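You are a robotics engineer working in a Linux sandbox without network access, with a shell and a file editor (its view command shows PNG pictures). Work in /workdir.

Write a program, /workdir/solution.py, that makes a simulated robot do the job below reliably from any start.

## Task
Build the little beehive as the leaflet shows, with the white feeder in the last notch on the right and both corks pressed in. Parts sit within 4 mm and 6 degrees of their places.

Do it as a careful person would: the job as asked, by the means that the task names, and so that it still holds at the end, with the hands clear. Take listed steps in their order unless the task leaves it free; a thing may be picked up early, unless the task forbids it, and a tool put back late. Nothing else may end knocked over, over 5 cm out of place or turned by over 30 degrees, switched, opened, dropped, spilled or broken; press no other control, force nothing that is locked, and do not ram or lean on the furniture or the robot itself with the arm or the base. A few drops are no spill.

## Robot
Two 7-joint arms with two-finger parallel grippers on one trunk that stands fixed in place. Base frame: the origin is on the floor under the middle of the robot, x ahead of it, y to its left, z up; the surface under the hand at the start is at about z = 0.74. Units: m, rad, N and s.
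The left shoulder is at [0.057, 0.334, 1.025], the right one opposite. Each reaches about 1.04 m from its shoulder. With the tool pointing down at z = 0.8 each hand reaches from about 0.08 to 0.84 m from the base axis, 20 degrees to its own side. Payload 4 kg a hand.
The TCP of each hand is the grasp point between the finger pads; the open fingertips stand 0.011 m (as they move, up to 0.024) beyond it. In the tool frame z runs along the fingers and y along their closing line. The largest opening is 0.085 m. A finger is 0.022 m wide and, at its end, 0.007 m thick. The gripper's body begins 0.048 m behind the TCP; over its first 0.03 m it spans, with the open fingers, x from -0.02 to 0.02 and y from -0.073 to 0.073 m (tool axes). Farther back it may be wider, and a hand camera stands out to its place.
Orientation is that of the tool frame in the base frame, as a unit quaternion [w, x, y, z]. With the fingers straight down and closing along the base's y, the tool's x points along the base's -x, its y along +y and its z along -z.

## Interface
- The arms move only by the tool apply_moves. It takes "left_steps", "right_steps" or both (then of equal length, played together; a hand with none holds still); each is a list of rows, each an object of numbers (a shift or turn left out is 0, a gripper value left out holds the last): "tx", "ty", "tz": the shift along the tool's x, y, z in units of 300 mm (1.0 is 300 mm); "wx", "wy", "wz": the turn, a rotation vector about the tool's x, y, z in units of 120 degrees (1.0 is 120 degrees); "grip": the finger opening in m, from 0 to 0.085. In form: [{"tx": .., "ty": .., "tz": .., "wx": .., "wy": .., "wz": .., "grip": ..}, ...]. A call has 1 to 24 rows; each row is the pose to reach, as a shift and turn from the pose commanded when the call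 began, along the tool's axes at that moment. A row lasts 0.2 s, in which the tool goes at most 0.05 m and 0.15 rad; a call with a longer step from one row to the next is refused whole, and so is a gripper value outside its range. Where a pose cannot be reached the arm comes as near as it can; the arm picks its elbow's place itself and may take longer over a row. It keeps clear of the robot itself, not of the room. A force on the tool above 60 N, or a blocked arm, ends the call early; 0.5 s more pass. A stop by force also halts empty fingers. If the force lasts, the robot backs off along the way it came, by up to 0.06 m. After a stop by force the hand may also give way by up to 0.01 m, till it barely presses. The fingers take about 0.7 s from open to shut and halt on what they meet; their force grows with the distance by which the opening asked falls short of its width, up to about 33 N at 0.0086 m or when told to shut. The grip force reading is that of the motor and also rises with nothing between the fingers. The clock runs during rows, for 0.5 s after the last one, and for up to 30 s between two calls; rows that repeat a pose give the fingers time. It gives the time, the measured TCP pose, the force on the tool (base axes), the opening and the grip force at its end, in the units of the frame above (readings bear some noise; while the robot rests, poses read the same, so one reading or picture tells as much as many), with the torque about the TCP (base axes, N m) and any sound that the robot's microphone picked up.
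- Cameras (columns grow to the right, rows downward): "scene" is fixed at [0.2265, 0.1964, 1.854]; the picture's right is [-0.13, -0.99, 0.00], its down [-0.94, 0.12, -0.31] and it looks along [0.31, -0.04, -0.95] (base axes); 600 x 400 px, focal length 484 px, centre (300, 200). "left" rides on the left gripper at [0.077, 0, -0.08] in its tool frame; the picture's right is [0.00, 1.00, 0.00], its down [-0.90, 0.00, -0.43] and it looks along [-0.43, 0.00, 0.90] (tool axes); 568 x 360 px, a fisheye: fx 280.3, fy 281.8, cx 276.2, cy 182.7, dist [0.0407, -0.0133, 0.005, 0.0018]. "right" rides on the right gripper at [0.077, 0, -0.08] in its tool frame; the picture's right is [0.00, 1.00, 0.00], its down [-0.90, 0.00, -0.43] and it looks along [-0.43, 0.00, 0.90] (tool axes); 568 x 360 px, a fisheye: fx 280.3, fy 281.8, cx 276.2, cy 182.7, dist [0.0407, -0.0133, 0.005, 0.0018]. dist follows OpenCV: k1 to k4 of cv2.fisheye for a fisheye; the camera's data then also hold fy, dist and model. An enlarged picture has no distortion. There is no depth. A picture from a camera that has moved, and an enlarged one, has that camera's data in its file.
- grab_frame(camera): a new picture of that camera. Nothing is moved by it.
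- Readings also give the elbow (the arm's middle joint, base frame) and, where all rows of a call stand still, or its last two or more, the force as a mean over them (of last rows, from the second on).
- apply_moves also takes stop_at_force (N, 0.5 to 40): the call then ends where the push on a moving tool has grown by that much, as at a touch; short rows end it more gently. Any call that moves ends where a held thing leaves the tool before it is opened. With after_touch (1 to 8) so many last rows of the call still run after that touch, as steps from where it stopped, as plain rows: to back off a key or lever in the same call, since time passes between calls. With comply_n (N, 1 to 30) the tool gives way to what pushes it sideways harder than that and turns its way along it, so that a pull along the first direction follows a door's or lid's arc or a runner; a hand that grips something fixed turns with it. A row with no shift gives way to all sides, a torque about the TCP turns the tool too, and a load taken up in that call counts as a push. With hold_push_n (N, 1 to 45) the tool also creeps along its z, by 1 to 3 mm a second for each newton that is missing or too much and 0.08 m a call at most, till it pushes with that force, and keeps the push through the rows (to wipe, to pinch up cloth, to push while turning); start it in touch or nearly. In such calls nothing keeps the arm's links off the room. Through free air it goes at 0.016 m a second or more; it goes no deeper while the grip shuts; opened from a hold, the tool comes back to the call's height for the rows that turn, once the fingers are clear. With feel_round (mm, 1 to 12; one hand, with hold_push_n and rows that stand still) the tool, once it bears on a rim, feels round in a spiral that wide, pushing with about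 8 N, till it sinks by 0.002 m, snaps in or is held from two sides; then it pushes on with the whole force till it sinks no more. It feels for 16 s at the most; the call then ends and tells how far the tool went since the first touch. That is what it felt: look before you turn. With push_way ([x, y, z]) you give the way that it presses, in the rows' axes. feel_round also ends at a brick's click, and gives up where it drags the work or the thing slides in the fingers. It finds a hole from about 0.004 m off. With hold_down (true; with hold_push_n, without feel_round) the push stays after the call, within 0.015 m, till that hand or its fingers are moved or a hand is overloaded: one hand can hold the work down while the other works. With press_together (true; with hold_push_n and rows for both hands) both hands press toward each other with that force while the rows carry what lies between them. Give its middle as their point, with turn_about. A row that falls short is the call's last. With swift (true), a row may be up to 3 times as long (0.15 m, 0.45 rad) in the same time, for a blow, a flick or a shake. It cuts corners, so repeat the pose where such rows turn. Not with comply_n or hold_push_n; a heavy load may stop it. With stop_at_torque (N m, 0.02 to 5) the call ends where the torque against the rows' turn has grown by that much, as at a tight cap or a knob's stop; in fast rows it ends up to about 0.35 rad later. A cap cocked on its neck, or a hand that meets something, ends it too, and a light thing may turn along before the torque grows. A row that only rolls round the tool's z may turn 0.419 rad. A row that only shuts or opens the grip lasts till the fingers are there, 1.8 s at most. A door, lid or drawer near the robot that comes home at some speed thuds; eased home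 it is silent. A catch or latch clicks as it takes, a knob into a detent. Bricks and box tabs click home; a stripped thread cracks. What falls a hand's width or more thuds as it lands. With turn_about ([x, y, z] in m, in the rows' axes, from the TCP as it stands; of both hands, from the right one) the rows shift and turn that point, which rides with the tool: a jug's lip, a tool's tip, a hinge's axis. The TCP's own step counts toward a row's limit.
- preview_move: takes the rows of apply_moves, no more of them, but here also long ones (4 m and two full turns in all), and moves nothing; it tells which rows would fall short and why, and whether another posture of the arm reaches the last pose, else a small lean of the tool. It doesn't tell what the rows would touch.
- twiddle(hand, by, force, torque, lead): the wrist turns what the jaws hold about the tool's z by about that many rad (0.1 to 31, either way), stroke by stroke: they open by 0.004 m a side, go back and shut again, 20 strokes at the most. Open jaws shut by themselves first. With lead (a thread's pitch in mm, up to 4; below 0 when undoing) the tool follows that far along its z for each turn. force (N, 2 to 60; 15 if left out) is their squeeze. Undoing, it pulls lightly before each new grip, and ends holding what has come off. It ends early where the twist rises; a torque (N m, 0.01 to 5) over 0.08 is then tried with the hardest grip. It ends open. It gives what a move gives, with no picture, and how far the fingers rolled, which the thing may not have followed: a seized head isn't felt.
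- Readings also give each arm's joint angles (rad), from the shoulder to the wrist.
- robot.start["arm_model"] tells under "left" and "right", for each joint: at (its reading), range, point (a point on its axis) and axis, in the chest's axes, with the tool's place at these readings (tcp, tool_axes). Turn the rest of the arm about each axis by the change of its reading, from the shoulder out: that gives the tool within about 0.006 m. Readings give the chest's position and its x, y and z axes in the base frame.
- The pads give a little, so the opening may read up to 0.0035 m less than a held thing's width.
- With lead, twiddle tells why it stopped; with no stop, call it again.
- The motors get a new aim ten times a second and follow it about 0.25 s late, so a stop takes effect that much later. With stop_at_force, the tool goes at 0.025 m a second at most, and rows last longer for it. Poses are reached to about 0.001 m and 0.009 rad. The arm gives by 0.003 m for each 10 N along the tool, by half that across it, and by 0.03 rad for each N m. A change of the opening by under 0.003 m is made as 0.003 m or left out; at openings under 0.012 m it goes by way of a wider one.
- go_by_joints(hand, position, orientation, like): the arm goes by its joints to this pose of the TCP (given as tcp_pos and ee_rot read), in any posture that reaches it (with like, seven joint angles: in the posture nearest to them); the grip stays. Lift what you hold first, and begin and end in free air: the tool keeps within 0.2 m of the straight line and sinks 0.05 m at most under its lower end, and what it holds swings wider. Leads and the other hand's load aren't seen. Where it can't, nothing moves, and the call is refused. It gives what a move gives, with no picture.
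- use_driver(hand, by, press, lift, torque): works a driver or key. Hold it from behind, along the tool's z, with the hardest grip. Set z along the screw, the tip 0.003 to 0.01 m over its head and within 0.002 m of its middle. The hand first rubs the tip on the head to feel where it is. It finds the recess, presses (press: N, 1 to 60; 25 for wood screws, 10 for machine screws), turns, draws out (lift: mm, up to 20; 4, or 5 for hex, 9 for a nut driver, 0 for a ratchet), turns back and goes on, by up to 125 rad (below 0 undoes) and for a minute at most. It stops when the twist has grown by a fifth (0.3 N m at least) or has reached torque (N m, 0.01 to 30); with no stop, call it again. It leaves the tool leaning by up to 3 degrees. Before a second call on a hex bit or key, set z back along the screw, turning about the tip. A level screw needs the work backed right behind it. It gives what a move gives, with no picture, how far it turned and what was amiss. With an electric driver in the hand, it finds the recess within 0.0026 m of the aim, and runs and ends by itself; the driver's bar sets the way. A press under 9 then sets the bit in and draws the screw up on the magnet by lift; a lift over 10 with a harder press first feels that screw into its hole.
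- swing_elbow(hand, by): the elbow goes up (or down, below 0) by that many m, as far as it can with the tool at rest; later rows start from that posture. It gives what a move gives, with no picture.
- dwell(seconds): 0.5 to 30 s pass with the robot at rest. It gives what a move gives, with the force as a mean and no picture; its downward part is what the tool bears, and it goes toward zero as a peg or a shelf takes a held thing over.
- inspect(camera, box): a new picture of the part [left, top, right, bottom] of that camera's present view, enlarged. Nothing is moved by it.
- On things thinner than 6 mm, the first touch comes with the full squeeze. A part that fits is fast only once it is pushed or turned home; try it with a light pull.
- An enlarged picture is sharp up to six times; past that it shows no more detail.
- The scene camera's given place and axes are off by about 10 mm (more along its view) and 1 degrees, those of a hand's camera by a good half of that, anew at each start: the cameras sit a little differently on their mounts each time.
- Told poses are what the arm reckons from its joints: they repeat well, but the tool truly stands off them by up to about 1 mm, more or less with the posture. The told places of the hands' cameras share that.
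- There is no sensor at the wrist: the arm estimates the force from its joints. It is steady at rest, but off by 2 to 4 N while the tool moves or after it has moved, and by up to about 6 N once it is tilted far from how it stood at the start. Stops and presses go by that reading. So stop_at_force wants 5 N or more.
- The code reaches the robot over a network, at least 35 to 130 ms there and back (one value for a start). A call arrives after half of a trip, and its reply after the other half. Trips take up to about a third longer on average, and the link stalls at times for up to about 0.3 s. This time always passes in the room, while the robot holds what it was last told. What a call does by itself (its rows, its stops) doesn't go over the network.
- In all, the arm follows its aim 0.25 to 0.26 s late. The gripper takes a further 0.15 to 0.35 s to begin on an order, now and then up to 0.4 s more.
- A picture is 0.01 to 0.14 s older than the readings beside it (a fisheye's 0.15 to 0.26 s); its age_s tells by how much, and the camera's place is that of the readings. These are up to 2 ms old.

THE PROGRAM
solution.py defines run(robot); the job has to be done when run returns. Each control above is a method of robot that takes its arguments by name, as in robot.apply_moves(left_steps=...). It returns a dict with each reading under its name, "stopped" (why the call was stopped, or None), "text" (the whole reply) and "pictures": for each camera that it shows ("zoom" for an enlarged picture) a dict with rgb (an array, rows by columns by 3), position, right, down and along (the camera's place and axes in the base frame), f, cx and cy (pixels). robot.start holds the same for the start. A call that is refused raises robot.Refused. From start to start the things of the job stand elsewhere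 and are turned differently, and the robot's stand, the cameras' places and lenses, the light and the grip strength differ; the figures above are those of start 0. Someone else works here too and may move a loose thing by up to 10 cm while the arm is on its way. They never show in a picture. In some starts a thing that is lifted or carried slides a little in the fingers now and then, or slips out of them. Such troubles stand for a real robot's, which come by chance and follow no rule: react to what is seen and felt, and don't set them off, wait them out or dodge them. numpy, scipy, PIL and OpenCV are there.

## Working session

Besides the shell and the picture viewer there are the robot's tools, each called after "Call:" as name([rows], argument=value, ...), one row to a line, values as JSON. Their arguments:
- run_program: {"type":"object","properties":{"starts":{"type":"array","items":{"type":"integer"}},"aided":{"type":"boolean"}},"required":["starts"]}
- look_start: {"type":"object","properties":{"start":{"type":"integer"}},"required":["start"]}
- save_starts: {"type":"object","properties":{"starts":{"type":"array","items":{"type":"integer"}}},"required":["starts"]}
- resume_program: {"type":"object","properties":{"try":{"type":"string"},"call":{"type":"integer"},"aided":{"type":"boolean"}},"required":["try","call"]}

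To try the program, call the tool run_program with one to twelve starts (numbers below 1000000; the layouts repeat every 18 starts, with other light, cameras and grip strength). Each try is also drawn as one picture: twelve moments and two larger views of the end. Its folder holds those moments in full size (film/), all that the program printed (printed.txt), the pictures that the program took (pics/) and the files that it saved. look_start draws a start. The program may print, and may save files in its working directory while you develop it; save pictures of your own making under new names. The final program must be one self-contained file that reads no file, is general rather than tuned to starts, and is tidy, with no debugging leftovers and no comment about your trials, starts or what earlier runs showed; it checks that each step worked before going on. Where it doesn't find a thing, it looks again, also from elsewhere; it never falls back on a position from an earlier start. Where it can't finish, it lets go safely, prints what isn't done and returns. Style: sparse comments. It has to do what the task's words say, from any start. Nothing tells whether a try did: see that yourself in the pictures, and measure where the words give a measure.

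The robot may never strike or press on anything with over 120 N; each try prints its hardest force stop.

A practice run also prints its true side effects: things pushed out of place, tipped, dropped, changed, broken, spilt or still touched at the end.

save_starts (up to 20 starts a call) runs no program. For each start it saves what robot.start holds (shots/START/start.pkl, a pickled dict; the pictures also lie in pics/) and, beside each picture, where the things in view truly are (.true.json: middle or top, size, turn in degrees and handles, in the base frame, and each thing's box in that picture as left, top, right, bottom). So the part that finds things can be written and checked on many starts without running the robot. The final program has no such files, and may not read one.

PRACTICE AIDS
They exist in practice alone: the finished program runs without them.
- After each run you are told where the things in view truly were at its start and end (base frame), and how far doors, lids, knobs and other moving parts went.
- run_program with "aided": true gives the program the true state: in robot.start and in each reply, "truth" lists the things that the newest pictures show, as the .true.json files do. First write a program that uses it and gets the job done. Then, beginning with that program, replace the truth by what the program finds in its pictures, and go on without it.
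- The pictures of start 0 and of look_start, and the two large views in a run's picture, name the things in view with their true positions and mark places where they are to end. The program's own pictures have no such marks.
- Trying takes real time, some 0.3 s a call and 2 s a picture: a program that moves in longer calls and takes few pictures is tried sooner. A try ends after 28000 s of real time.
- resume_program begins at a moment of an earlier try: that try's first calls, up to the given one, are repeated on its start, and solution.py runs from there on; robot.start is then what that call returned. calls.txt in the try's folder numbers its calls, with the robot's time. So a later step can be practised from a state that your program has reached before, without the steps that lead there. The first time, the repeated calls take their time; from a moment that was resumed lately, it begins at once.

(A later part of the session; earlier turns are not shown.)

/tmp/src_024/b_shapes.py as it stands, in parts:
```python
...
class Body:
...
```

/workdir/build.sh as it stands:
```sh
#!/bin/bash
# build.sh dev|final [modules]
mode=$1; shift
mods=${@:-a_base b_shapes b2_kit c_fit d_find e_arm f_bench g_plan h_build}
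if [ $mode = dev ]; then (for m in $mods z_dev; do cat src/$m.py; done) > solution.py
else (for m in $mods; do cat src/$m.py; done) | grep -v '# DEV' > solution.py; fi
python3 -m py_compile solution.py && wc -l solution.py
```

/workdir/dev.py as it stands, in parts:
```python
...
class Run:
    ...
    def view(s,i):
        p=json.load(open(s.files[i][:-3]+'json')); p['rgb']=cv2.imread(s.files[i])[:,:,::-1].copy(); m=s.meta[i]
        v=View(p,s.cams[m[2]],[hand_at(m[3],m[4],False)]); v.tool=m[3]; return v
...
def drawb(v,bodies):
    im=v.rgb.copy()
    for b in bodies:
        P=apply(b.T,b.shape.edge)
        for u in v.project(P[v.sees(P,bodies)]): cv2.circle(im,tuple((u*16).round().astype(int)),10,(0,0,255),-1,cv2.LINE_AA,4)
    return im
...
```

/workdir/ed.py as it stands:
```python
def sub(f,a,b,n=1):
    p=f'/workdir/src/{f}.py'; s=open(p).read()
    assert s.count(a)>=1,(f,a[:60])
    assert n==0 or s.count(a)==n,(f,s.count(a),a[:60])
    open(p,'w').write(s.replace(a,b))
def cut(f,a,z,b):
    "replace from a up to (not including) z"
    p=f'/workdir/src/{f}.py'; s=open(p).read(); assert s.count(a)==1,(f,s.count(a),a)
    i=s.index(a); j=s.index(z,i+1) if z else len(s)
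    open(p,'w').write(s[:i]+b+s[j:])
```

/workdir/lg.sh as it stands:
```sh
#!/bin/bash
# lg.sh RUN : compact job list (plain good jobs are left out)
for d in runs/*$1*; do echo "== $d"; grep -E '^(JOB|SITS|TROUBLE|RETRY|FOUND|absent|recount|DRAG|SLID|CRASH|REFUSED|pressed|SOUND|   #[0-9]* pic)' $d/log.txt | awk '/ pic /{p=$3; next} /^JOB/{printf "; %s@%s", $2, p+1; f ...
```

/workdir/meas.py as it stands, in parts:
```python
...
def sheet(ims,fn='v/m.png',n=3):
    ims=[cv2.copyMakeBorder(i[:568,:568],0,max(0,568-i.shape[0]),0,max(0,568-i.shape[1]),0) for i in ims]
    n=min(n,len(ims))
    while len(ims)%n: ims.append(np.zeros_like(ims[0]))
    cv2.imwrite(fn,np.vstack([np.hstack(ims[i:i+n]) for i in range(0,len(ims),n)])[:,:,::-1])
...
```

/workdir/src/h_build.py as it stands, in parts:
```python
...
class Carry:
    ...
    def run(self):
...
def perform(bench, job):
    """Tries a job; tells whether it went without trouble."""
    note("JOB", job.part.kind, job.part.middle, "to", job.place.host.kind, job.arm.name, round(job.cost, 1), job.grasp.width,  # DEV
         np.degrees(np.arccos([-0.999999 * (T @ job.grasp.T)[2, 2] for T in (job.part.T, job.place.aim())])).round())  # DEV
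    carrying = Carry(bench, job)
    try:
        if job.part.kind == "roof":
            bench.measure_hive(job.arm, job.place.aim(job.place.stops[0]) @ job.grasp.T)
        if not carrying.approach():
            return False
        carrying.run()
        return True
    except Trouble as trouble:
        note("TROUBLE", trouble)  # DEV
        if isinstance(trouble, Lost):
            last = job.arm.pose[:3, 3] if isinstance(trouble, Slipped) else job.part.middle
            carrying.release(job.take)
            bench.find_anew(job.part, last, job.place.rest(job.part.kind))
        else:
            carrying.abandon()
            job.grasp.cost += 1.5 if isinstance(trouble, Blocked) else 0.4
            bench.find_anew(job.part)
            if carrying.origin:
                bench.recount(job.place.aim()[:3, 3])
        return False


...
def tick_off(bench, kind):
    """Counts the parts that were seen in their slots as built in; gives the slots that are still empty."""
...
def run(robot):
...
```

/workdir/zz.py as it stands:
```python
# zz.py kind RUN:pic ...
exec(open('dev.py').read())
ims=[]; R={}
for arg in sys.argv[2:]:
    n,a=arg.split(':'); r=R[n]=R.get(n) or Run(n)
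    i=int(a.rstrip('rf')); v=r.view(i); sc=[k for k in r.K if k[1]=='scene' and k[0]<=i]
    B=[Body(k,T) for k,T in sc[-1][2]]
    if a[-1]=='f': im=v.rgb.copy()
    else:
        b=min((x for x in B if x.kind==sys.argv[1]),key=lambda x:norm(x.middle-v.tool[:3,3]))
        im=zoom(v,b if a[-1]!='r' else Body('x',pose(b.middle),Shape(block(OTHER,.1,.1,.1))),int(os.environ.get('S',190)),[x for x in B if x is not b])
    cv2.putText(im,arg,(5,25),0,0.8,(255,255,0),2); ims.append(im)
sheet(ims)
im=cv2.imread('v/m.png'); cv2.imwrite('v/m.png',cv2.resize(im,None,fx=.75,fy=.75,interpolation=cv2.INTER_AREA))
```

```bash
cd /workdir && S=220 timeout 100 python3 zz.py post 024_start224:71 024_start224:71r 024_start224:72 && cp v/m.png v/m1.png && S=150 timeout 100 python3 zz.py cork 024_start228:219 024_start228:219r 024_start217:236 && python3 -c "
import cv2,numpy as np
cv2.imwrite('v/m.png',np.vstack([cv2.imread('v/m1.png'),cv2.imread('v/m.png')]))"; grep -h SITS runs/02[24]_*/log.txt | awk '{k=$2; n[k]++; if($3>2.5)b[k]++; if($3>3.5)c[k]++} END{for(k in n) print k,n[k],b[k]+0,c[k]+0}'; grep -h "SITS gate" runs/02[24]_*/log.txt
```

```text
side 38 0 0
feeder 18 0 0
front 19 0 0
screen 20 0 0
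gate 19 2 0
cork 34 1 1
back 19 0 0
frame 94 1 0
roof 17 0 0
post 80 1 1
SITS gate 0.7 0.78 824.4 [-0.1 -0.5 -0.3] [-0.2 -0.8  0.7]
SITS gate 0.9 0.74 716.7 [ 0.7 -0.6  0.1] [-0.  -0.1 -0.2]
SITS gate 1.2 0.82 856.7 [-0.4 -0.5 -1. ] [ 0.  -0.2 -0.3]
SITS gate 0.7 0.74 870.0 [-0.3 -0.1 -0.6] [-0.   0.2  0. ]
SITS gate 0.8 0.77 755.0 [-0.4  0.5 -0.5] [0.  0.1 0. ]
SITS gate 0.6 0.8 861.4 [ 0.4  0.2 -0.4] [ 0.  -0.9 -0.1]
SITS gate 1.2 0.79 905.8 [ 0.8 -0.2 -0.9] [-0.  -0.8 -0.2]
SITS gate 0.5 0.75 706.0 [ 0.3 -0.1 -0.3] [ 0.  -1.  -0.1]
SITS gate 0.7 0.76 1065.3 [-0.5 -0.3  0.2] [-0.  -0.3 -0. ]
SITS gate 0.4 0.81 720.2 [ 0.2 -0.3  0.2] [-0.4  0.   0.1]
SITS gate 1.2 0.8 812.6 [-0.1  1.2  0.1] [-0.1 -1.5  0.4]
SITS gate 0.4 0.73 884.6 [ 0.4 -0.  -0.1] [ 0.  -0.7 -0.1]
SITS gate 1.7 0.66 798.5 [-1.1 -0.5  1.1] [-0.   0.7 -0.4]
SITS gate 0.4 0.8 864.2 [-0.1  0.2 -0.2] [ 0.  -1.  -0.2]
SITS gate 2.9 0.71 829.5 [-1.8  0.2  2.3] [-0.   0.6 -0.1]
SITS gate 3.1 0.7 719.5 [-1.8 -0.5  2.5] [-0.   0.7 -0. ]
SITS gate 0.8 0.79 801.7 [ 0.7 -0.1 -0.3] [-0.  -0.6  0.2]
SITS gate 1.4 0.79 847.0 [ 1.2  0.3 -0.5] [-0.  -2.  -0.1]
SITS gate 0.7 0.76 749.9 [-0.3 -0.6  0.1] [ 0.4  0.1 -0.2]
```

View /workdir/v/m.png

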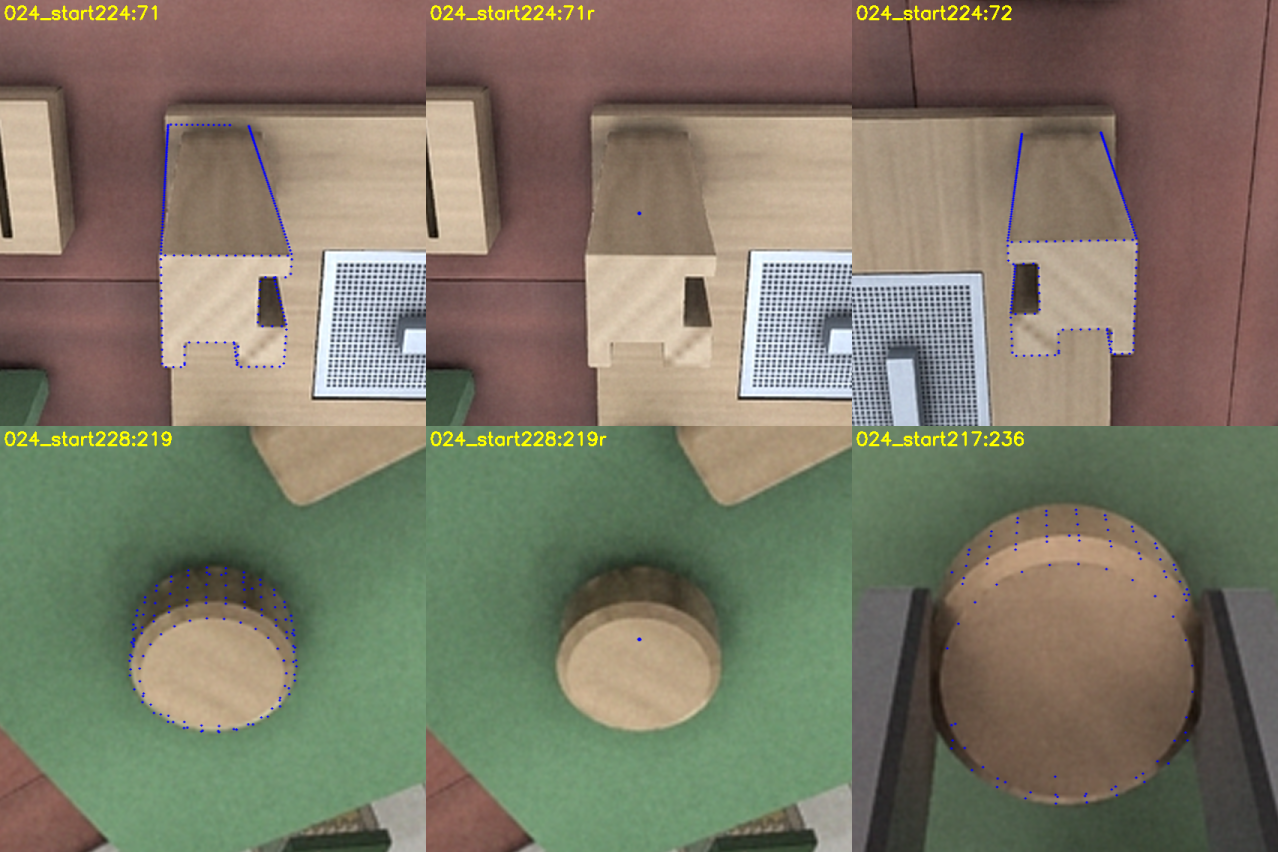

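```bash
cd /workdir && python3 - <<'E'
from ed import *
sub('h_build','''        carrying.run()
        return True
''','''        if job.place.host in bench.hive:
            tick_off(bench, job.part.kind)
        if job.part not in bench.hive[1:]:
            carrying.run()
        return True
''')
E
./build.sh dev && timeout 400 python3 -u t15.py 6 2>&1 | tail -5
```

```text
2311 solution.py
Stopped: a cork is not pressed home. Not done: pressing the corks.
6 944 154 {}
```

Call:
run_program(starts=[236,239,240,241,242,244,245,247,248,249,250,251])

```text
start 236: the program ran to its end; ended at 1437 s after 812 calls; force stops 0; side effects: none; picture: runs/025_start236/film.png
truly, at the start (base frame, m): hive floor middle [0.502, 0.05, 0.753], turned -90.0 degrees; floor screen middle [0.342, 0.116, 0.748], turned -88.0 degrees; corner post middle [0.642, 0.25, 0.807], turned 161.0 degrees; corner post middle [0.482, 0.515, 0.807], turned -80.0 degrees; corner post middle [0.657, 0.457, 0.807], turned 169.0 degrees; corner post middle [0.653, 0.363, 0.807], turned 42.0 degrees; hive front middle [0.36, 0.312, 0.796], turned -80.0 degrees; hive back middle [0.51, 0.337, 0.796], turned -80.0 degrees; hive side middle [0.412, 0.32, 0.796], turned -80.0 degrees; hive side middle [0.461, 0.329, 0.796], turned -80.0 degrees; entrance gate middle [0.73, 0.046, 0.743], turned 144.0 degrees; comb frame middle [0.352, -0.129, 0.804], turned -92.0 degrees; comb frame middle [0.35, -0.169, 0.804], turned -92.0 degrees; comb frame middle [0.348, -0.209, 0.804], turned -92.0 degrees; comb frame middle [0.347, -0.249, 0.804], turned -92.0 degrees; comb frame middle [0.345, -0.289, 0.804], turned -92.0 degrees
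truly, at the end (base frame, m): hive floor middle [0.502, 0.05, 0.753], turned -90.0 degrees; floor screen middle [0.519, 0.05, 0.768], turned -90.0 degrees; corner post middle [0.588, 0.147, 0.819], turned 180.0 degrees; corner post middle [0.452, 0.147, 0.819], turned -89.0 degrees; corner post middle [0.588, -0.047, 0.819], turned 90.0 degrees; corner post middle [0.452, -0.047, 0.819], turned 0.0 degrees; hive front middle [0.447, 0.05, 0.816], turned -90.0 degrees; hive back middle [0.592, 0.05, 0.816], turned -90.0 degrees; hive side middle [0.521, 0.15, 0.816], turned -180.0 degrees; hive side middle [0.521, -0.05, 0.816], turned -180.0 degrees; entrance gate middle [0.434, 0.049, 0.8], turned -90.0 degrees; comb frame middle [0.521, 0.12, 0.834], turned -90.0 degrees; comb frame middle [0.521, 0.092, 0.834], turned -90.0 degrees; comb frame middle [0.52, 0.063, 0.834], turned -90.0 degrees; comb frame middle [0.52, 0.035, 0.834], turned -90.0 degrees; comb frame middle [0.52, 0.008, 0.834], turned -90.0 degrees
The hive is built.

start 239: the program ran to its end; ended at 1382 s after 817 calls; force stops 0; side effects: none; picture: runs/025_start239/film.png
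truly, at the start (base frame, m): hive floor middle [0.544, -0.054, 0.753], turned -89.0 degrees; floor screen middle [0.381, -0.073, 0.748], turned -87.0 degrees; corner post middle [0.699, 0.411, 0.807], turned -32.0 degrees; corner post middle [0.741, 0.263, 0.755], turned -80.0 degrees; corner post middle [0.693, 0.229, 0.807], turned 88.0 degrees; corner post middle [0.476, 0.109, 0.807], turned -179.0 degrees; hive front middle [0.367, 0.235, 0.796], turned -93.0 degrees; hive back middle [0.52, 0.229, 0.796], turned -93.0 degrees; hive side middle [0.42, 0.233, 0.796], turned -93.0 degrees; hive side middle [0.47, 0.231, 0.796], turned -93.0 degrees; entrance gate middle [0.716, -0.002, 0.743], turned 29.0 degrees; comb frame middle [0.4, -0.292, 0.804], turned -91.0 degrees; comb frame middle [0.399, -0.332, 0.804], turned -91.0 degrees; comb frame middle [0.398, -0.372, 0.804], turned -91.0 degrees; comb frame middle [0.398, -0.412, 0.804], turned -91.0 degrees; comb frame middle [0.397, -0.452, 0.804], turned -91.0 degrees
truly, at the end (base frame, m): hive floor middle [0.544, -0.054, 0.753], turned -89.0 degrees; floor screen middle [0.562, -0.054, 0.768], turned -89.0 degrees; corner post middle [0.492, 0.042, 0.819], turned -89.0 degrees; corner post middle [0.632, -0.15, 0.819], turned 91.0 degrees; corner post middle [0.496, -0.152, 0.819], turned 1.0 degrees; corner post middle [0.628, 0.044, 0.819], turned -179.0 degrees; hive front middle [0.488, -0.055, 0.816], turned -89.0 degrees; hive back middle [0.633, -0.052, 0.816], turned -89.0 degrees; hive side middle [0.564, -0.154, 0.816], turned -179.0 degrees; hive side middle [0.56, 0.046, 0.816], turned -179.0 degrees; entrance gate middle [0.475, -0.056, 0.8], turned -89.0 degrees; comb frame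 middle [0.561, 0.017, 0.834], turned -89.0 degrees; comb frame middle [0.563, -0.068, 0.834], turned -89.0 degrees; comb frame middle [0.563, -0.095, 0.834], turned -89.0 degrees; comb frame middle [0.561, -0.011, 0.834], turned -89.0 degrees; comb frame middle [0.562, -0.039, 0.834], turned -89.0 degrees
The hive is built.

start 240: the program ran to its end; ended at 1383 s after 799 calls; force stops 0; side effects: none; picture: runs/025_start240/film.png
truly, at the start (base frame, m): hive floor middle [0.493, 0.01, 0.753], turned -91.0 degrees; floor screen middle [0.315, -0.016, 0.748], turned -92.0 degrees; corner post middle [0.552, 0.319, 0.77], turned -75.0 degrees; corner post middle [0.431, 0.423, 0.807], turned 91.0 degrees; corner post middle [0.53, 0.466, 0.807], turned -49.0 degrees; corner post middle [0.652, -0.04, 0.807], turned -120.0 degrees; hive front middle [0.317, 0.303, 0.796], turned -101.0 degrees; hive back middle [0.467, 0.273, 0.796], turned -101.0 degrees; hive side middle [0.369, 0.292, 0.796], turned -101.0 degrees; hive side middle [0.418, 0.283, 0.796], turned -101.0 degrees; entrance gate middle [0.536, 0.269, 0.743], turned -133.0 degrees; comb frame middle [0.362, -0.223, 0.804], turned -92.0 degrees; comb frame middle [0.361, -0.263, 0.804], turned -92.0 degrees; comb frame middle [0.359, -0.303, 0.804], turned -92.0 degrees; comb frame middle [0.357, -0.343, 0.804], turned -92.0 degrees; comb frame middle [0.355, -0.383, 0.804], turned -92.0 degrees
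truly, at the end (base frame, m): hive floor middle [0.493, 0.01, 0.753], turned -91.0 degrees; floor screen middle [0.511, 0.01, 0.768], turned -91.0 degrees; corner post middle [0.577, -0.088, 0.819], turned 89.0 degrees; corner post middle [0.441, -0.086, 0.819], turned -1.0 degrees; corner post middle [0.581, 0.105, 0.819], turned 179.0 degrees; corner post middle [0.445, 0.108, 0.819], turned -91.0 degrees; hive front middle [0.437, 0.012, 0.816], turned -91.0 degrees; hive back middle [0.582, 0.008, 0.816], turned -91.0 degrees; hive side middle [0.513, 0.11, 0.816], turned 179.0 degrees; hive side middle [0.509, -0.09, 0.816], turned 179.0 degrees; entrance gate middle [0.425, 0.012, 0.8], turned -91.0 degrees; comb frame middle [0.512, 0.08, 0.834], turned -91.0 degrees; comb frame middle [0.512, 0.052, 0.834], turned -91.0 degrees; comb frame middle [0.511, 0.024, 0.834], turned -91.0 degrees; comb frame middle [0.51, -0.004, 0.834], turned -91.0 degrees; hive roof middle [0.511, 0.01, 0.89], turned -91.0 degrees
The hive is built.

start 241: the program ran to its end; ended at 1426 s after 833 calls; force stops 0; side effects: none; picture: runs/025_start241/film.png
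truly, at the start (base frame, m): hive floor middle [0.564, 0.079, 0.753], turned -91.0 degrees; floor screen middle [0.378, 0.097, 0.748], turned -177.0 degrees; corner post middle [0.484, 0.545, 0.807], turned -59.0 degrees; corner post middle [0.587, 0.6, 0.807], turned -95.0 degrees; corner post middle [0.725, 0.224, 0.807], turned 87.0 degrees; corner post middle [0.708, 0.01, 0.807], turned 74.0 degrees; hive front middle [0.389, 0.363, 0.796], turned -99.0 degrees; hive back middle [0.541, 0.341, 0.796], turned -99.0 degrees; hive side middle [0.442, 0.355, 0.796], turned -99.0 degrees; hive side middle [0.491, 0.348, 0.796], turned -99.0 degrees; entrance gate middle [0.763, 0.465, 0.743], turned -18.0 degrees; comb frame middle [0.409, -0.111, 0.804], turned -93.0 degrees; comb frame middle [0.408, -0.151, 0.804], turned -93.0 degrees; comb frame middle [0.406, -0.191, 0.804], turned -93.0 degrees; comb frame middle [0.404, -0.231, 0.804], turned -93.0 degrees; comb frame middle [0.402, -0.271, 0.804], turned -93.0 degrees
truly, at the end (base frame, m): hive floor middle [0.564, 0.079, 0.753], turned -91.0 degrees; floor screen middle [0.583, 0.079, 0.768], turned -91.0 degrees; corner post middle [0.516, 0.176, 0.819], turned -90.0 degrees; corner post middle [0.652, 0.175, 0.819], turned 179.0 degrees; corner post middle [0.513, -0.018, 0.819], turned -2.0 degrees; corner post middle [0.65, -0.019, 0.819], turned 89.0 degrees; hive front middle [0.509, 0.08, 0.816], turned -91.0 degrees; hive back middle [0.654, 0.078, 0.816], turned -91.0 degrees; hive side middle [0.584, 0.179, 0.816], turned 179.0 degrees; hive side middle [0.582, -0.022, 0.816], turned 179.0 degrees; entrance gate middle [0.496, 0.079, 0.8], turned -91.0 degrees; comb frame middle [0.584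, 0.149, 0.834], turned -91.0 degrees; comb frame middle [0.583, 0.121, 0.834], turned -91.0 degrees; comb frame middle [0.583, 0.093, 0.834], turned -91.0 degrees; comb frame middle [0.582, 0.065, 0.834], turned -91.0 degrees; comb frame middle [0.582, 0.037, 0.834], turned -90.0 degrees
The hive is built.

start 242: the program ran to its end; ended at 1382 s after 798 calls; force stops 0; side effects: none; picture: runs/025_start242/film.png
truly, at the start (base frame, m): hive floor middle [0.552, 0.0, 0.753], turned -90.0 degrees; floor screen middle [0.368, -0.034, 0.748], turned -67.0 degrees; corner post middle [0.695, 0.305, 0.807], turned -1.0 degrees; corner post middle [0.441, 0.159, 0.807], turned 94.0 degrees; corner post middle [0.496, 0.454, 0.807], turned 42.0 degrees; corner post middle [0.697, 0.444, 0.807], turned 63.0 degrees; hive front middle [0.377, 0.259, 0.796], turned -88.0 degrees; hive back middle [0.53, 0.265, 0.796], turned -88.0 degrees; hive side middle [0.43, 0.261, 0.796], turned -88.0 degrees; hive side middle [0.48, 0.263, 0.796], turned -88.0 degrees; entrance gate middle [0.408, 0.415, 0.743], turned 120.0 degrees; comb frame middle [0.408, -0.218, 0.804], turned -86.0 degrees; comb frame middle [0.411, -0.258, 0.804], turned -86.0 degrees; comb frame middle [0.414, -0.298, 0.804], turned -86.0 degrees; comb frame middle [0.417, -0.338, 0.804], turned -86.0 degrees; comb frame middle [0.42, -0.378, 0.804], turned -86.0 degrees
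truly, at the end (base frame, m): hive floor middle [0.552, 0.0, 0.753], turned -90.0 degrees; floor screen middle [0.57, -0.001, 0.768], turned -90.0 degrees; corner post middle [0.502, 0.097, 0.819], turned -90.0 degrees; corner post middle [0.638, -0.097, 0.819], turned 90.0 degrees; corner post middle [0.502, -0.097, 0.819], turned 0.0 degrees; corner post middle [0.638, 0.097, 0.819], turned -180.0 degrees; hive front middle [0.496, 0.0, 0.816], turned -90.0 degrees; hive back middle [0.641, 0.0, 0.816], turned -90.0 degrees; hive side middle [0.571, -0.1, 0.816], turned -180.0 degrees; hive side middle [0.571, 0.099, 0.816], turned -180.0 degrees; entrance gate middle [0.483, 0.0, 0.8], turned -90.0 degrees; comb frame middle [0.57, 0.07, 0.834], turned -90.0 degrees; comb frame middle [0.57, 0.042, 0.834], turned -90.0 degrees; comb frame middle [0.57, -0.014, 0.834], turned -90.0 degrees; comb frame middle [0.571, -0.042, 0.834], turned -90.0 degrees; comb frame middle [0.571, 0.014, 0.834], turned -89.0 degrees
The hive is built.

start 244: the program ran to its end; ended at 1480 s after 839 calls; force stops 0; side effects: none; picture: runs/025_start244/film.png
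truly, at the start (base frame, m): hive floor middle [0.598, 0.037, 0.753], turned -89.0 degrees; floor screen middle [0.415, 0.043, 0.748], turned -96.0 degrees; corner post middle [0.771, 0.273, 0.807], turned -10.0 degrees; corner post middle [0.743, 0.479, 0.807], turned 179.0 degrees; corner post middle [0.761, 0.018, 0.807], turned 41.0 degrees; corner post middle [0.743, 0.132, 0.807], turned 140.0 degrees; hive front middle [0.429, 0.369, 0.796], turned -105.0 degrees; hive back middle [0.577, 0.33, 0.796], turned -105.0 degrees; hive side middle [0.48, 0.355, 0.796], turned -105.0 degrees; hive side middle [0.529, 0.343, 0.796], turned -105.0 degrees; entrance gate middle [0.489, 0.2, 0.743], turned -107.0 degrees; comb frame middle [0.479, -0.179, 0.804], turned -97.0 degrees; comb frame middle [0.474, -0.219, 0.804], turned -97.0 degrees; comb frame middle [0.469, -0.259, 0.804], turned -97.0 degrees; comb frame middle [0.464, -0.298, 0.804], turned -97.0 degrees; comb frame middle [0.459, -0.338, 0.804], turned -97.0 degrees
truly, at the end (base frame, m): hive floor middle [0.598, 0.037, 0.753], turned -89.0 degrees; floor screen middle [0.616, 0.038, 0.768], turned -89.0 degrees; corner post middle [0.549, -0.061, 0.819], turned 1.0 degrees; corner post middle [0.683, 0.135, 0.819], turned -179.0 degrees; corner post middle [0.685, -0.059, 0.819], turned 90.0 degrees; corner post middle [0.547, 0.133, 0.819], turned -89.0 degrees; hive front middle [0.542, 0.036, 0.816], turned -89.0 degrees; hive back middle [0.687, 0.038, 0.816], turned -89.0 degrees; hive side middle [0.618, -0.063, 0.816], turned -179.0 degrees; hive side middle [0.615, 0.137, 0.816], turned -179.0 degrees; entrance gate middle [0.529, 0.036, 0.8], turned -89.0 degrees; comb frame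 middle [0.616, 0.107, 0.834], turned -89.0 degrees; comb frame middle [0.616, 0.08, 0.834], turned -89.0 degrees; comb frame middle [0.615, 0.023, 0.834], turned -90.0 degrees; comb frame middle [0.616, -0.004, 0.834], turned -89.0 degrees; comb frame middle [0.615, 0.052, 0.834], turned 91.0 degrees
The hive is built.

start 245: the program ran to its end; ended at 1179 s after 684 calls; force stops 0; side effects: none; picture: runs/025_start245/film.png
truly, at the start (base frame, m): hive floor middle [0.523, 0.077, 0.753], turned -98.0 degrees; floor screen middle [0.311, 0.123, 0.748], turned -84.0 degrees; corner post middle [0.651, 0.464, 0.807], turned 134.0 degrees; corner post middle [0.417, 0.522, 0.807], turned -72.0 degrees; corner post middle [0.5, 0.56, 0.807], turned 152.0 degrees; corner post middle [0.432, 0.284, 0.807], turned -27.0 degrees; hive front middle [0.321, 0.405, 0.796], turned -87.0 degrees; hive back middle [0.474, 0.413, 0.796], turned -87.0 degrees; hive side middle [0.374, 0.408, 0.796], turned -87.0 degrees; hive side middle [0.424, 0.411, 0.796], turned -87.0 degrees; entrance gate middle [0.759, 0.19, 0.743], turned 148.0 degrees; comb frame middle [0.373, -0.15, 0.804], turned -88.0 degrees; comb frame middle [0.374, -0.19, 0.804], turned -88.0 degrees; comb frame middle [0.375, -0.23, 0.804], turned -88.0 degrees; comb frame middle [0.377, -0.27, 0.804], turned -88.0 degrees; comb frame middle [0.378, -0.31, 0.804], turned -88.0 degrees
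truly, at the end (base frame, m): hive floor middle [0.523, 0.077, 0.753], turned -98.0 degrees; floor screen middle [0.541, 0.075, 0.768], turned -98.0 degrees; corner post middle [0.599, -0.031, 0.821], turned 82.0 degrees; corner post middle [0.482, 0.181, 0.821], turned -98.0 degrees; corner post middle [0.626, 0.161, 0.82], turned 172.0 degrees; corner post middle [0.455, -0.011, 0.821], turned -8.0 degrees; hive front middle [0.463, 0.085, 0.816], turned -98.0 degrees; hive back middle [0.615, 0.064, 0.816], turned -98.0 degrees; hive side middle [0.555, 0.173, 0.816], turned 172.0 degrees; hive side middle [0.526, -0.024, 0.816], turned 172.0 degrees; entrance gate middle [0.452, 0.087, 0.799], turned -98.0 degrees; comb frame middle [0.54, 0.145, 0.823], turned -98.0 degrees; comb frame middle [0.536, 0.118, 0.822], turned -98.0 degrees; comb frame middle [0.53, 0.091, 0.828], turned -98.0 degrees; comb frame middle [0.376, -0.271, 0.804], turned -88.0 degrees; comb frame middle [0.378, -0.31, 0.804], turned -88.0 degrees
Stopped: no way was found to take the post. Not done: 2 x post, 1 x back, 1 x front, 5 x frame, 1 x feeder, 1 x roof, 2 x cork, pressing the corks.

start 247: the program ran to its end; ended at 1319 s after 722 calls; force stops 0; side effects: none; picture: runs/025_start247/film.png
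truly, at the start (base frame, m): hive floor middle [0.492, 0.013, 0.753], turned 90.0 degrees; floor screen middle [0.293, 0.031, 0.748], turned -142.0 degrees; corner post middle [0.592, 0.365, 0.807], turned 83.0 degrees; corner post middle [0.601, 0.504, 0.807], turned -17.0 degrees; corner post middle [0.38, 0.503, 0.807], turned 75.0 degrees; corner post middle [0.221, 0.367, 0.807], turned -134.0 degrees; hive front middle [0.309, 0.311, 0.796], turned -91.0 degrees; hive back middle [0.462, 0.309, 0.796], turned -91.0 degrees; hive side middle [0.362, 0.31, 0.796], turned -91.0 degrees; hive side middle [0.412, 0.309, 0.796], turned -91.0 degrees; entrance gate middle [0.643, 0.121, 0.743], turned 132.0 degrees; comb frame middle [0.307, -0.189, 0.804], turned -82.0 degrees; comb frame middle [0.312, -0.229, 0.804], turned -82.0 degrees; comb frame middle [0.318, -0.268, 0.804], turned -82.0 degrees; comb frame middle [0.324, -0.308, 0.804], turned -82.0 degrees; comb frame middle [0.33, -0.348, 0.804], turned -82.0 degrees
truly, at the end (base frame, m): hive floor middle [0.492, 0.013, 0.753], turned 90.0 degrees; floor screen middle [0.473, 0.013, 0.768], turned -90.0 degrees; corner post middle [0.542, -0.084, 0.819], turned 90.0 degrees; corner post middle [0.406, 0.109, 0.819], turned -90.0 degrees; corner post middle [0.406, -0.085, 0.819], turned 0.0 degrees; corner post middle [0.542, 0.11, 0.819], turned -180.0 degrees; hive front middle [0.548, 0.012, 0.816], turned 90.0 degrees; hive back middle [0.403, 0.012, 0.816], turned -90.0 degrees; hive side middle [0.474, 0.112, 0.816], turned -180.0 degrees; hive side middle [0.474, -0.088, 0.816], turned -180.0 degrees; entrance gate middle [0.561, 0.012, 0.8], turned 90.0 degrees; comb frame middle [0.474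, -0.058, 0.834], turned -90.0 degrees; comb frame middle [0.474, -0.03, 0.834], turned -90.0 degrees; comb frame middle [0.474, -0.002, 0.834], turned -90.0 degrees; comb frame middle [0.474, 0.054, 0.834], turned 90.0 degrees; comb frame middle [0.475, 0.026, 0.834], turned 90.0 degrees
The hive is built.

start 248: the program ran to its end; ended at 1079 s after 607 calls; force stops 0; side effects: none; picture: runs/025_start248/film.png
truly, at the start (base frame, m): hive floor middle [0.547, 0.11, 0.753], turned 16.0 degrees; floor screen middle [0.33, 0.147, 0.748], turned 4.0 degrees; corner post middle [0.52, 0.577, 0.807], turned -124.0 degrees; corner post middle [0.495, 0.303, 0.803], turned 177.0 degrees; corner post middle [0.676, 0.445, 0.807], turned 134.0 degrees; corner post middle [0.642, 0.377, 0.807], turned -79.0 degrees; hive front middle [0.312, 0.388, 0.796], turned -91.0 degrees; hive back middle [0.461, 0.386, 0.796], turned -91.0 degrees; hive side middle [0.365, 0.387, 0.796], turned -91.0 degrees; hive side middle [0.415, 0.387, 0.796], turned -91.0 degrees; entrance gate middle [0.66, 0.57, 0.743], turned 20.0 degrees; comb frame middle [0.362, -0.082, 0.804], turned -91.0 degrees; comb frame middle [0.361, -0.122, 0.804], turned -91.0 degrees; comb frame middle [0.36, -0.162, 0.804], turned -91.0 degrees; comb frame middle [0.36, -0.202, 0.804], turned -91.0 degrees; comb frame middle [0.359, -0.242, 0.804], turned -91.0 degrees
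truly, at the end (base frame, m): hive floor middle [0.547, 0.11, 0.753], turned 16.0 degrees; floor screen middle [0.542, 0.128, 0.768], turned 16.0 degrees; corner post middle [0.617, 0.22, 0.819], turned -164.0 degrees; corner post middle [0.467, 0.036, 0.819], turned 16.0 degrees; corner post middle [0.654, 0.089, 0.819], turned 105.0 degrees; corner post middle [0.43, 0.166, 0.819], turned -74.0 degrees; hive front middle [0.562, 0.057, 0.816], turned 16.0 degrees; hive back middle [0.523, 0.196, 0.816], turned -164.0 degrees; hive side middle [0.446, 0.1, 0.816], turned -74.0 degrees; hive side middle [0.638, 0.156, 0.816], turned -74.0 degrees; entrance gate middle [0.566, 0.045, 0.8], turned 16.0 degrees; comb frame middle [0.475, 0.108, 0.834], turned 16.0 degrees; comb frame middle [0.35, -0.125, 0.809], turned -76.0 degrees; comb frame middle [0.36, -0.162, 0.804], turned -91.0 degrees; comb frame middle [0.528, 0.124, 0.834], turned 16.0 degrees; comb frame middle [0.501, 0.116, 0.834], turned 16.0 degrees
Stopped: no way was found to take the side. Not done: 1 x side, 2 x frame, 1 x feeder, 1 x roof, 2 x cork, pressing the corks.

start 249: the program ran to its end; ended at 1586 s after 878 calls; force stops 0; side effects: none; picture: runs/025_start249/film.png
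truly, at the start (base frame, m): hive floor middle [0.557, -0.015, 0.753], turned -91.0 degrees; floor screen middle [0.374, -0.025, 0.748], turned -180.0 degrees; corner post middle [0.759, 0.511, 0.755], turned 117.0 degrees; corner post middle [0.609, 0.509, 0.807], turned -99.0 degrees; corner post middle [0.327, 0.291, 0.807], turned 87.0 degrees; corner post middle [0.338, 0.131, 0.807], turned -106.0 degrees; hive front middle [0.411, 0.272, 0.796], turned -96.0 degrees; hive back middle [0.563, 0.257, 0.796], turned -96.0 degrees; hive side middle [0.463, 0.266, 0.796], turned -96.0 degrees; hive side middle [0.513, 0.262, 0.796], turned -96.0 degrees; entrance gate middle [0.797, 0.042, 0.743], turned -84.0 degrees; comb frame middle [0.397, -0.22, 0.804], turned -84.0 degrees; comb frame middle [0.401, -0.259, 0.804], turned -84.0 degrees; comb frame middle [0.405, -0.299, 0.804], turned -84.0 degrees; comb frame middle [0.409, -0.339, 0.804], turned -84.0 degrees; comb frame middle [0.413, -0.379, 0.804], turned -84.0 degrees
truly, at the end (base frame, m): hive floor middle [0.557, -0.015, 0.753], turned -91.0 degrees; floor screen middle [0.575, -0.016, 0.768], turned -91.0 degrees; corner post middle [0.505, -0.111, 0.819], turned -1.0 degrees; corner post middle [0.645, 0.08, 0.819], turned 179.0 degrees; corner post middle [0.641, -0.114, 0.819], turned 89.0 degrees; corner post middle [0.508, 0.083, 0.819], turned -91.0 degrees; hive front middle [0.5, -0.014, 0.816], turned -91.0 degrees; hive back middle [0.646, -0.017, 0.816], turned -91.0 degrees; hive side middle [0.573, -0.115, 0.816], turned 179.0 degrees; hive side middle [0.577, 0.084, 0.816], turned 179.0 degrees; entrance gate middle [0.488, -0.014, 0.8], turned -91.0 degrees; comb frame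 middle [0.577, 0.055, 0.834], turned -91.0 degrees; comb frame middle [0.575, 0.027, 0.834], turned -91.0 degrees; comb frame middle [0.575, -0.001, 0.834], turned -91.0 degrees; comb frame middle [0.574, -0.057, 0.834], turned -91.0 degrees; comb frame middle [0.574, -0.029, 0.834], turned -91.0 degrees
The hive is built.

start 250: the program ran to its end; ended at 1312 s after 744 calls; force stops 0; side effects: none; picture: runs/025_start250/film.png
truly, at the start (base frame, m): hive floor middle [0.621, 0.107, 0.753], turned 87.0 degrees; floor screen middle [0.408, 0.117, 0.748], turned 47.0 degrees; corner post middle [0.544, 0.578, 0.807], turned 151.0 degrees; corner post middle [0.61, 0.605, 0.807], turned -68.0 degrees; corner post middle [0.719, 0.359, 0.807], turned -133.0 degrees; corner post middle [0.468, 0.485, 0.807], turned -101.0 degrees; hive front middle [0.395, 0.317, 0.796], turned -80.0 degrees; hive back middle [0.546, 0.343, 0.796], turned -80.0 degrees; hive side middle [0.447, 0.326, 0.796], turned -80.0 degrees; hive side middle [0.497, 0.335, 0.796], turned -80.0 degrees; entrance gate middle [0.704, 0.5, 0.743], turned -4.0 degrees; comb frame middle [0.409, -0.122, 0.804], turned -92.0 degrees; comb frame middle [0.408, -0.162, 0.804], turned -92.0 degrees; comb frame middle [0.406, -0.202, 0.804], turned -92.0 degrees; comb frame middle [0.404, -0.242, 0.804], turned -92.0 degrees; comb frame middle [0.402, -0.282, 0.804], turned -92.0 degrees
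truly, at the end (base frame, m): hive floor middle [0.621, 0.107, 0.753], turned 87.0 degrees; floor screen middle [0.603, 0.108, 0.768], turned 87.0 degrees; corner post middle [0.665, 0.007, 0.819], turned 87.0 degrees; corner post middle [0.529, 0.015, 0.819], turned -4.0 degrees; corner post middle [0.676, 0.201, 0.819], turned 176.0 degrees; corner post middle [0.541, 0.209, 0.819], turned -93.0 degrees; hive front middle [0.676, 0.103, 0.816], turned 87.0 degrees; hive back middle [0.532, 0.112, 0.816], turned -94.0 degrees; hive side middle [0.609, 0.208, 0.816], turned -3.0 degrees; hive side middle [0.597, 0.008, 0.816], turned 177.0 degrees; entrance gate middle [0.689, 0.103, 0.8], turned 87.0 degrees; comb frame middle [0.599, 0.038, 0.834], turned -93.0 degrees; comb frame middle [0.6, 0.065, 0.834], turned -93.0 degrees; comb frame middle [0.601, 0.093, 0.834], turned -93.0 degrees; comb frame middle [0.603, 0.121, 0.834], turned -93.0 degrees; comb frame middle [0.605, 0.149, 0.834], turned -93.0 degrees
The hive is built.

start 251: the program ran to its end; ended at 1456 s after 824 calls; force stops 0; side effects: none; picture: runs/025_start251/film.png
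truly, at the start (base frame, m): hive floor middle [0.651, -0.063, 0.753], turned -89.0 degrees; floor screen middle [0.442, 0.049, 0.748], turned -93.0 degrees; corner post middle [0.679, 0.185, 0.823], turned 92.0 degrees; corner post middle [0.74, 0.097, 0.807], turned -105.0 degrees; corner post middle [0.776, 0.341, 0.807], turned -163.0 degrees; corner post middle [0.761, 0.405, 0.807], turned 159.0 degrees; hive front middle [0.442, 0.316, 0.796], turned -118.0 degrees; hive back middle [0.577, 0.243, 0.796], turned -118.0 degrees; hive side middle [0.489, 0.291, 0.796], turned -118.0 degrees; hive side middle [0.533, 0.267, 0.796], turned -118.0 degrees; entrance gate middle [0.532, 0.107, 0.743], turned 102.0 degrees; comb frame middle [0.456, -0.244, 0.804], turned -90.0 degrees; comb frame middle [0.456, -0.284, 0.804], turned -90.0 degrees; comb frame middle [0.456, -0.324, 0.804], turned -90.0 degrees; comb frame middle [0.456, -0.364, 0.804], turned -90.0 degrees; comb frame middle [0.456, -0.404, 0.804], turned -90.0 degrees
truly, at the end (base frame, m): hive floor middle [0.651, -0.063, 0.753], turned -89.0 degrees; floor screen middle [0.669, -0.062, 0.768], turned -89.0 degrees; corner post middle [0.739, -0.158, 0.819], turned 91.0 degrees; corner post middle [0.599, 0.033, 0.819], turned -88.0 degrees; corner post middle [0.735, 0.036, 0.819], turned -179.0 degrees; corner post middle [0.603, -0.161, 0.819], turned 0.0 degrees; hive front middle [0.595, -0.064, 0.816], turned -89.0 degrees; hive back middle [0.74, -0.061, 0.816], turned -89.0 degrees; hive side middle [0.672, -0.162, 0.816], turned -179.0 degrees; hive side middle [0.668, 0.037, 0.816], turned -179.0 degrees; entrance gate middle [0.583, -0.065, 0.8], turned -89.0 degrees; comb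 frame middle [0.668, 0.008, 0.834], turned -89.0 degrees; comb frame middle [0.668, -0.02, 0.834], turned -89.0 degrees; comb frame middle [0.669, -0.076, 0.834], turned -89.0 degrees; comb frame middle [0.67, -0.104, 0.834], turned 91.0 degrees; comb frame middle [0.669, -0.049, 0.834], turned -89.0 degrees
The hive is built.
```

```bash
cd /workdir && ./lg.sh 025_ | cut -c1-1100
```

```text
== runs/025_start236
 |FOUND  []; screen@22; post@29; post@39; post@46; post@56 |TROUBLE the post is not where it was |recount []; post@62 |SOUND 'thud' |TROUBLE a part slipped out |recount []; post@69; side@79; side@91; back@106; front@119; gate@131>table; gate@138>rack; gate@148>front sits(2.9,q0.69); frame@161; frame@172; frame@181; frame@189; frame@198; feeder@209; roof@220; cork@233>roof; cork@240>roof pressed(True,True) pressed(True,True)
== runs/025_start239
 |FOUND  frame 0.60 frame 0.60 frame 0.66 []; gate@22>table; screen@29; post@39 slid(1,12,0°); post@48; post@58; post@67>table; post@74; side@84; side@96; back@108; front@123; gate@138>rack |REFUSED [1.279 0.899 0.    0.598 0.429 1.534 1.825]; gate@149>front; frame@159; frame@167; frame@175; frame@185 |absent ['feeder'] |recount []; frame@190; frame@201; feeder@210; roof@220 slid(0,4,-0°); cork@230>roof; cork@237>roof pressed(True,True) pressed(True,True)
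== runs/025_start240
 |FOUND  []; cork@22>table; screen@28; post@35; post@42; post@49; post@56>strip; post@66; side@76; side@88; back@101; front@114; gate@129>strip; gate@138>front |REFUSED [1.087 0.267 0.    1.776 0.532 0.946 1.748]; frame@149; frame@159 |absent ['feeder'] |recount []; frame@164; frame@172 slid(-0,4,-0°); frame@180; frame@191; feeder@202; roof@210; cork@220>roof; cork@227>roof pressed(True,True) pressed(True,True)
== runs/025_start241
 |FOUND  frame 0.64 frame 0.53 frame 0.57 feeder 0.58 []; screen@22 |TROUBLE a part slipped out |recount []; screen@29; post@36 sits(7.1,q0.67); post@45 |TROUBLE the post is not where it was |recount []; post@51; post@58 slid(-1,4,0°); post@65; side@72 slid(1,30,1°); side@87; back@99; front@114 slid(0,4,-0°); gate@127>rack; gate@138>front; frame@151; frame@162; frame@173; frame@181 |SOUND 'thud' |TROUBLE a part slipped out |recount []; frame@187; frame@197 slid(0,6,-0°); feeder@205 |TROUBLE a part slipped out |recount []; feeder@211; roof@220 |TROUBLE the roof is not where it was |recount []; roof@228; cork@238>roof; cork@245>roof pressed(True,True) pressed(True,True)
== runs/025_start242
 |FOUND  frame 0.62 frame 0.58 frame 0.60 frame 0.50 feeder 0.57 []; cork@22>table |TROUBLE the cork is not where it was |recount []; screen@29; post@36; post@46; post@56; post@63; side@70; side@85; back@100; front@112; gate@127>rack; gate@136>front; gate@138>front; frame@148; frame@159; frame@167; frame@176; frame@184; feeder@195; roof@204; cork@217>roof; cork@224>roof slid(2,-3,1°) RETRY(6) slid(8,0,-21°) RETRY(10) slid(0,-0,-1°) pressed(True,True) pressed(True,True)
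== runs/025_start244
 |FOUND  rack 0.65 []; screen@22 slid(-0,6,-0°); post@29; post@36; post@45; post@55 sits(8.1,q0.8); post@62; side@63; side@75; back@90; front@102; gate@117>table; gate@125>rack; gate@134>front; frame@144; frame@152 |absent ['feeder'] |recount []; frame@158 slid(-3,11,-0°); frame@169 |TROUBLE a part slipped out |recount []; frame@176; frame@184; frame@195 |TROUBLE a part slipped out |recount []; frame@201; feeder@209 slid(0,6,0°); roof@220; cork@233>roof |TROUBLE the cork is not where it was |recount []; cork@239>roof; cork@248>roof pressed(True,True) pressed(True,True)
== runs/025_start245
 |FOUND  []; screen@22; post@29 slid(-0,3,-0°); post@37; post@45; post@54 slid(1,5,0°); side@64; side@76; back@88; front@101; gate@116>table; gate@126>rack |REFUSED [ 1.306  1.07   0.     0.393  0.411  1.538 -1.237]; gate@136>front slid(3,3,1°); frame@148; frame@159 slid(-0,7,0°); frame@169; frame@177 |TROUBLE a part slipped out |recount []; side@183 slid(-0,10,0°) RETRY(79) slid(1,0,0°) RETRY(48) slid(10,-5,-36°) |TROUBLE the floor is not where it was |recount [] |recount [] |recount []
== runs/025_start247
 |FOUND  frame 0.63 []; screen@22; post@29 slid(0,3,0°); post@36; post@44; post@51; side@58; side@72; back@87; front@99; gate@111>strip slid(-4,4,-2°); gate@120>front; frame@130 slid(0,7,-0°); frame@141; frame@149; frame@157; frame@167; feeder@175; roof@186; cork@199>roof; cork@206>roof pressed(True,True) pressed(True,True)
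== runs/025_start248
 |FOUND  frame 0.65 frame 0.63 frame 0.61 feeder 0.64 back 0.65 []; screen@22; post@29; post@39 slid(-0,4,-1°); post@47 slid(0,4,0°); post@57; side@68; side@80 slid(0,3,-0°); back@92; front@105; gate@117>strip; gate@129>front; frame@139 slid(-0,7,-0°); frame@147 |TROUBLE a part slipped out |recount []; frame@154; frame@163 |TROUBLE a part slipped out |recount []; frame@169 slid(0,7,-0°); frame@177>stand |recount []; frame@182>stand |recount []; frame@187>stand |recount []
== runs/025_start249
 |FOUND  frame 0.59 frame 0.60 frame 0.64 []; screen@22; post@29; post@39; post@46; post@56>table; post@63; side@74; side@89; back@101; front@113; gate@125>rack |REFUSED [1.195 0.819 0.    1.015 0.639 1.196 1.644]; gate@133>front; frame@142; frame@150; frame@161; frame@170; frame@178; feeder@186; roof@195; cork@206>roof; cork@213>roof sits(7.7,q0.54); cork@220>roof |TROUBLE the fingers did not close on the cork |recount []; cork@227>roof |TROUBLE the fingers did not close on the cork |recount []; cork@234>roof |TROUBLE the fingers did not close on the cork |recount []; cork@241>roof RETRY(10) slid(0,2,0°) RETRY(11) slid(-1,0,-0°) pressed(True,True) pressed(True,True)
== runs/025_start250
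 |FOUND  frame 0.62 feeder 0.65 []; screen@22; post@32; post@39; post@48; post@55; side@62; side@74; back@87; front@101 |recount [] |DRAG [-0.    0.11  0.  ] |recount []; gate@123>strip RETRY(25) slid(0,1,-0°) RETRY(25) slid(0,0,0°); gate@143>front; frame@153; frame@161; frame@169; frame@177; frame@185; feeder@193; roof@201; cork@211>roof; cork@219>roof pressed(True,True) pressed(True,True)
== runs/025_start251
 |FOUND  frame 0.63 []; screen@22; post@29; post@39 slid(-1,4,0°); post@46; post@53; side@60; side@75; back@87; front@99; gate@113>table; gate@122>strip slid(-4,4,-1°); gate@132>front; frame@145; frame@159; frame@168; frame@179 |SOUND 'thud' |TROUBLE a part slipped out |recount []; frame@185; frame@193 |SOUND 'thud' |TROUBLE a part slipped out |recount []; frame@200; feeder@211; roof@219; cork@229>roof; cork@236>roof pressed(True,True) pressed(True,True)
```

```bash
cd /workdir && grep -H '^audit' runs/0{18,22,23,24,25}_*/log.txt | sed 's/runs.//; s/.log.txt:audit//' | awk '{printf "%s %s %.2f %.2f %.1f %.2f\n",$1,$2,$3,$4,substr($5,2)*1000,$6}' | tail -50; sed -n '/pic 176$/,$p' runs/025_start248/log.txt | grep -v -E ' (move|jgo) |pic' | cut -c1-200
```

```text
023_start22 frame 0.00 0.00 0.0 0.00
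023_start22 post 0.39 0.79 1.6 0.03
023_start22 frame 0.00 0.00 0.0 0.00
023_start22 post 0.33 0.78 3.0 0.01
023_start22 back 0.35 0.73 1.7 0.02
023_start22 frame 0.00 0.00 0.0 0.00
023_start22 frame 0.00 0.00 0.0 0.00
023_start22 post 0.34 0.79 1.5 0.03
023_start22 frame 0.00 0.00 0.0 0.00
023_start22 back 0.34 0.73 1.5 0.03
023_start27 front 0.47 0.76 2.2 0.01
023_start27 gate 0.36 0.61 1.7 0.04
023_start29 screen 0.00 0.00 0.0 0.00
023_start29 screen 0.00 0.00 0.0 0.00
023_start29 screen 0.00 0.00 0.0 0.00
023_start29 side 0.00 0.00 0.0 0.00
023_start29 screen 0.00 0.00 0.0 0.00
023_start29 side 0.00 0.00 0.0 0.00
023_start29 gate 0.46 0.72 5.1 0.07
023_start30 gate 0.39 0.73 0.7 0.04
023_start30 frame 0.00 0.00 0.0 0.00
023_start30 cork 0.40 0.77 10.2 1.64
024_start219 post 0.44 0.83 1.4 0.01
024_start219 post 0.46 0.82 1.3 0.01
025_start239 gate 0.34 0.52 4.6 0.08
025_start241 post 0.41 0.87 1.2 0.02
025_start241 front 0.32 0.74 1.8 0.01
025_start241 gate 0.17 0.71 2.1 0.05
025_start241 post 0.19 0.68 3.0 0.05
025_start244 gate 0.37 0.44 22.5 0.28
025_start245 side 0.22 0.90 6.3 0.01
025_start245 post 0.20 0.82 1.0 0.07
025_start245 post 0.29 0.74 1.6 0.08
025_start245 post 0.27 0.84 0.8 0.07
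025_start245 back 0.21 0.84 1.5 0.08
025_start245 front 0.21 0.73 2.1 0.08
025_start245 frame 0.27 0.70 12.7 0.17
025_start245 frame 0.38 0.81 14.1 0.17
025_start245 frame 0.30 0.78 12.0 0.12
025_start245 post 0.18 0.81 1.6 0.09
025_start245 post 0.25 0.72 4.3 0.06
025_start245 post 0.40 0.81 2.2 0.07
025_start245 post 0.25 0.76 1.9 0.08
025_start245 post 0.29 0.69 2.6 0.10
025_start245 back 0.23 0.77 1.6 0.07
025_start248 post 0.31 0.88 1.8 0.01
025_start248 side 0.48 0.79 1.9 0.03
025_start248 post 0.39 0.88 2.2 0.00
025_start248 side 0.43 0.91 5.3 0.02
025_start251 gate 0.48 0.74 2.0 0.04
SITS frame 0.9 0.9 995.2 [-0.8 -0.1  0.2] [-0.1  0.1 -0.2]
JOB frame [ 0.36  -0.163  0.804] to stand right 16.7 0.022 [25. 25.]
spot frame 0.77 [0.6 1.  0.3] [-0.3  0.1  0.1]
search frame [0.74]
recount []
JOB frame [ 0.36  -0.163  0.804] to stand right 16.7 0.022 [25. 25.]
spot frame 0.76 [0.7 0.5 0.3] [-0.4  0.1  0.1]
search frame [0.62, 0.25, 0.22]
audit side 0.4785827471022763 0.7877569344107862 (0.0018828667185732317, 0.03180044235398901)
recount []
JOB frame [ 0.36  -0.163  0.804] to stand right 16.2 0.022 [25. 25.]
spot frame 0.77 [0.7 0.2 0.6] [-0.3  0.2  0.1]
search frame [0.75]
audit post 0.38903627083310893 0.8761299001454381 (0.002198963636743111, 0.004703834992729858)
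audit side 0.42505502086231073 0.913776274454214 (0.005304633064468912, 0.019141078852657385)
recount []
```

```bash
cd /workdir && cat > t67.py <<'E'
from dev import *
r=Run(sys.argv[1]); ims=[]; last=int(sys.argv[2])
sc=[k for k in r.K if k[1]=='scene' and k[0]<=last][-1]
for i in map(int,sys.argv[3:]):
    im=drawb(r.view(i),[Body(k,T) for k,T in sc[2]]); cv2.putText(im,str(i),(5,25),0,0.8,(255,255,0),2); ims.append(im)
sheet(ims)
E
timeout 100 python3 t67.py 025_start245 182 179 180 181 182 183 184
```

```text
(no output)
```

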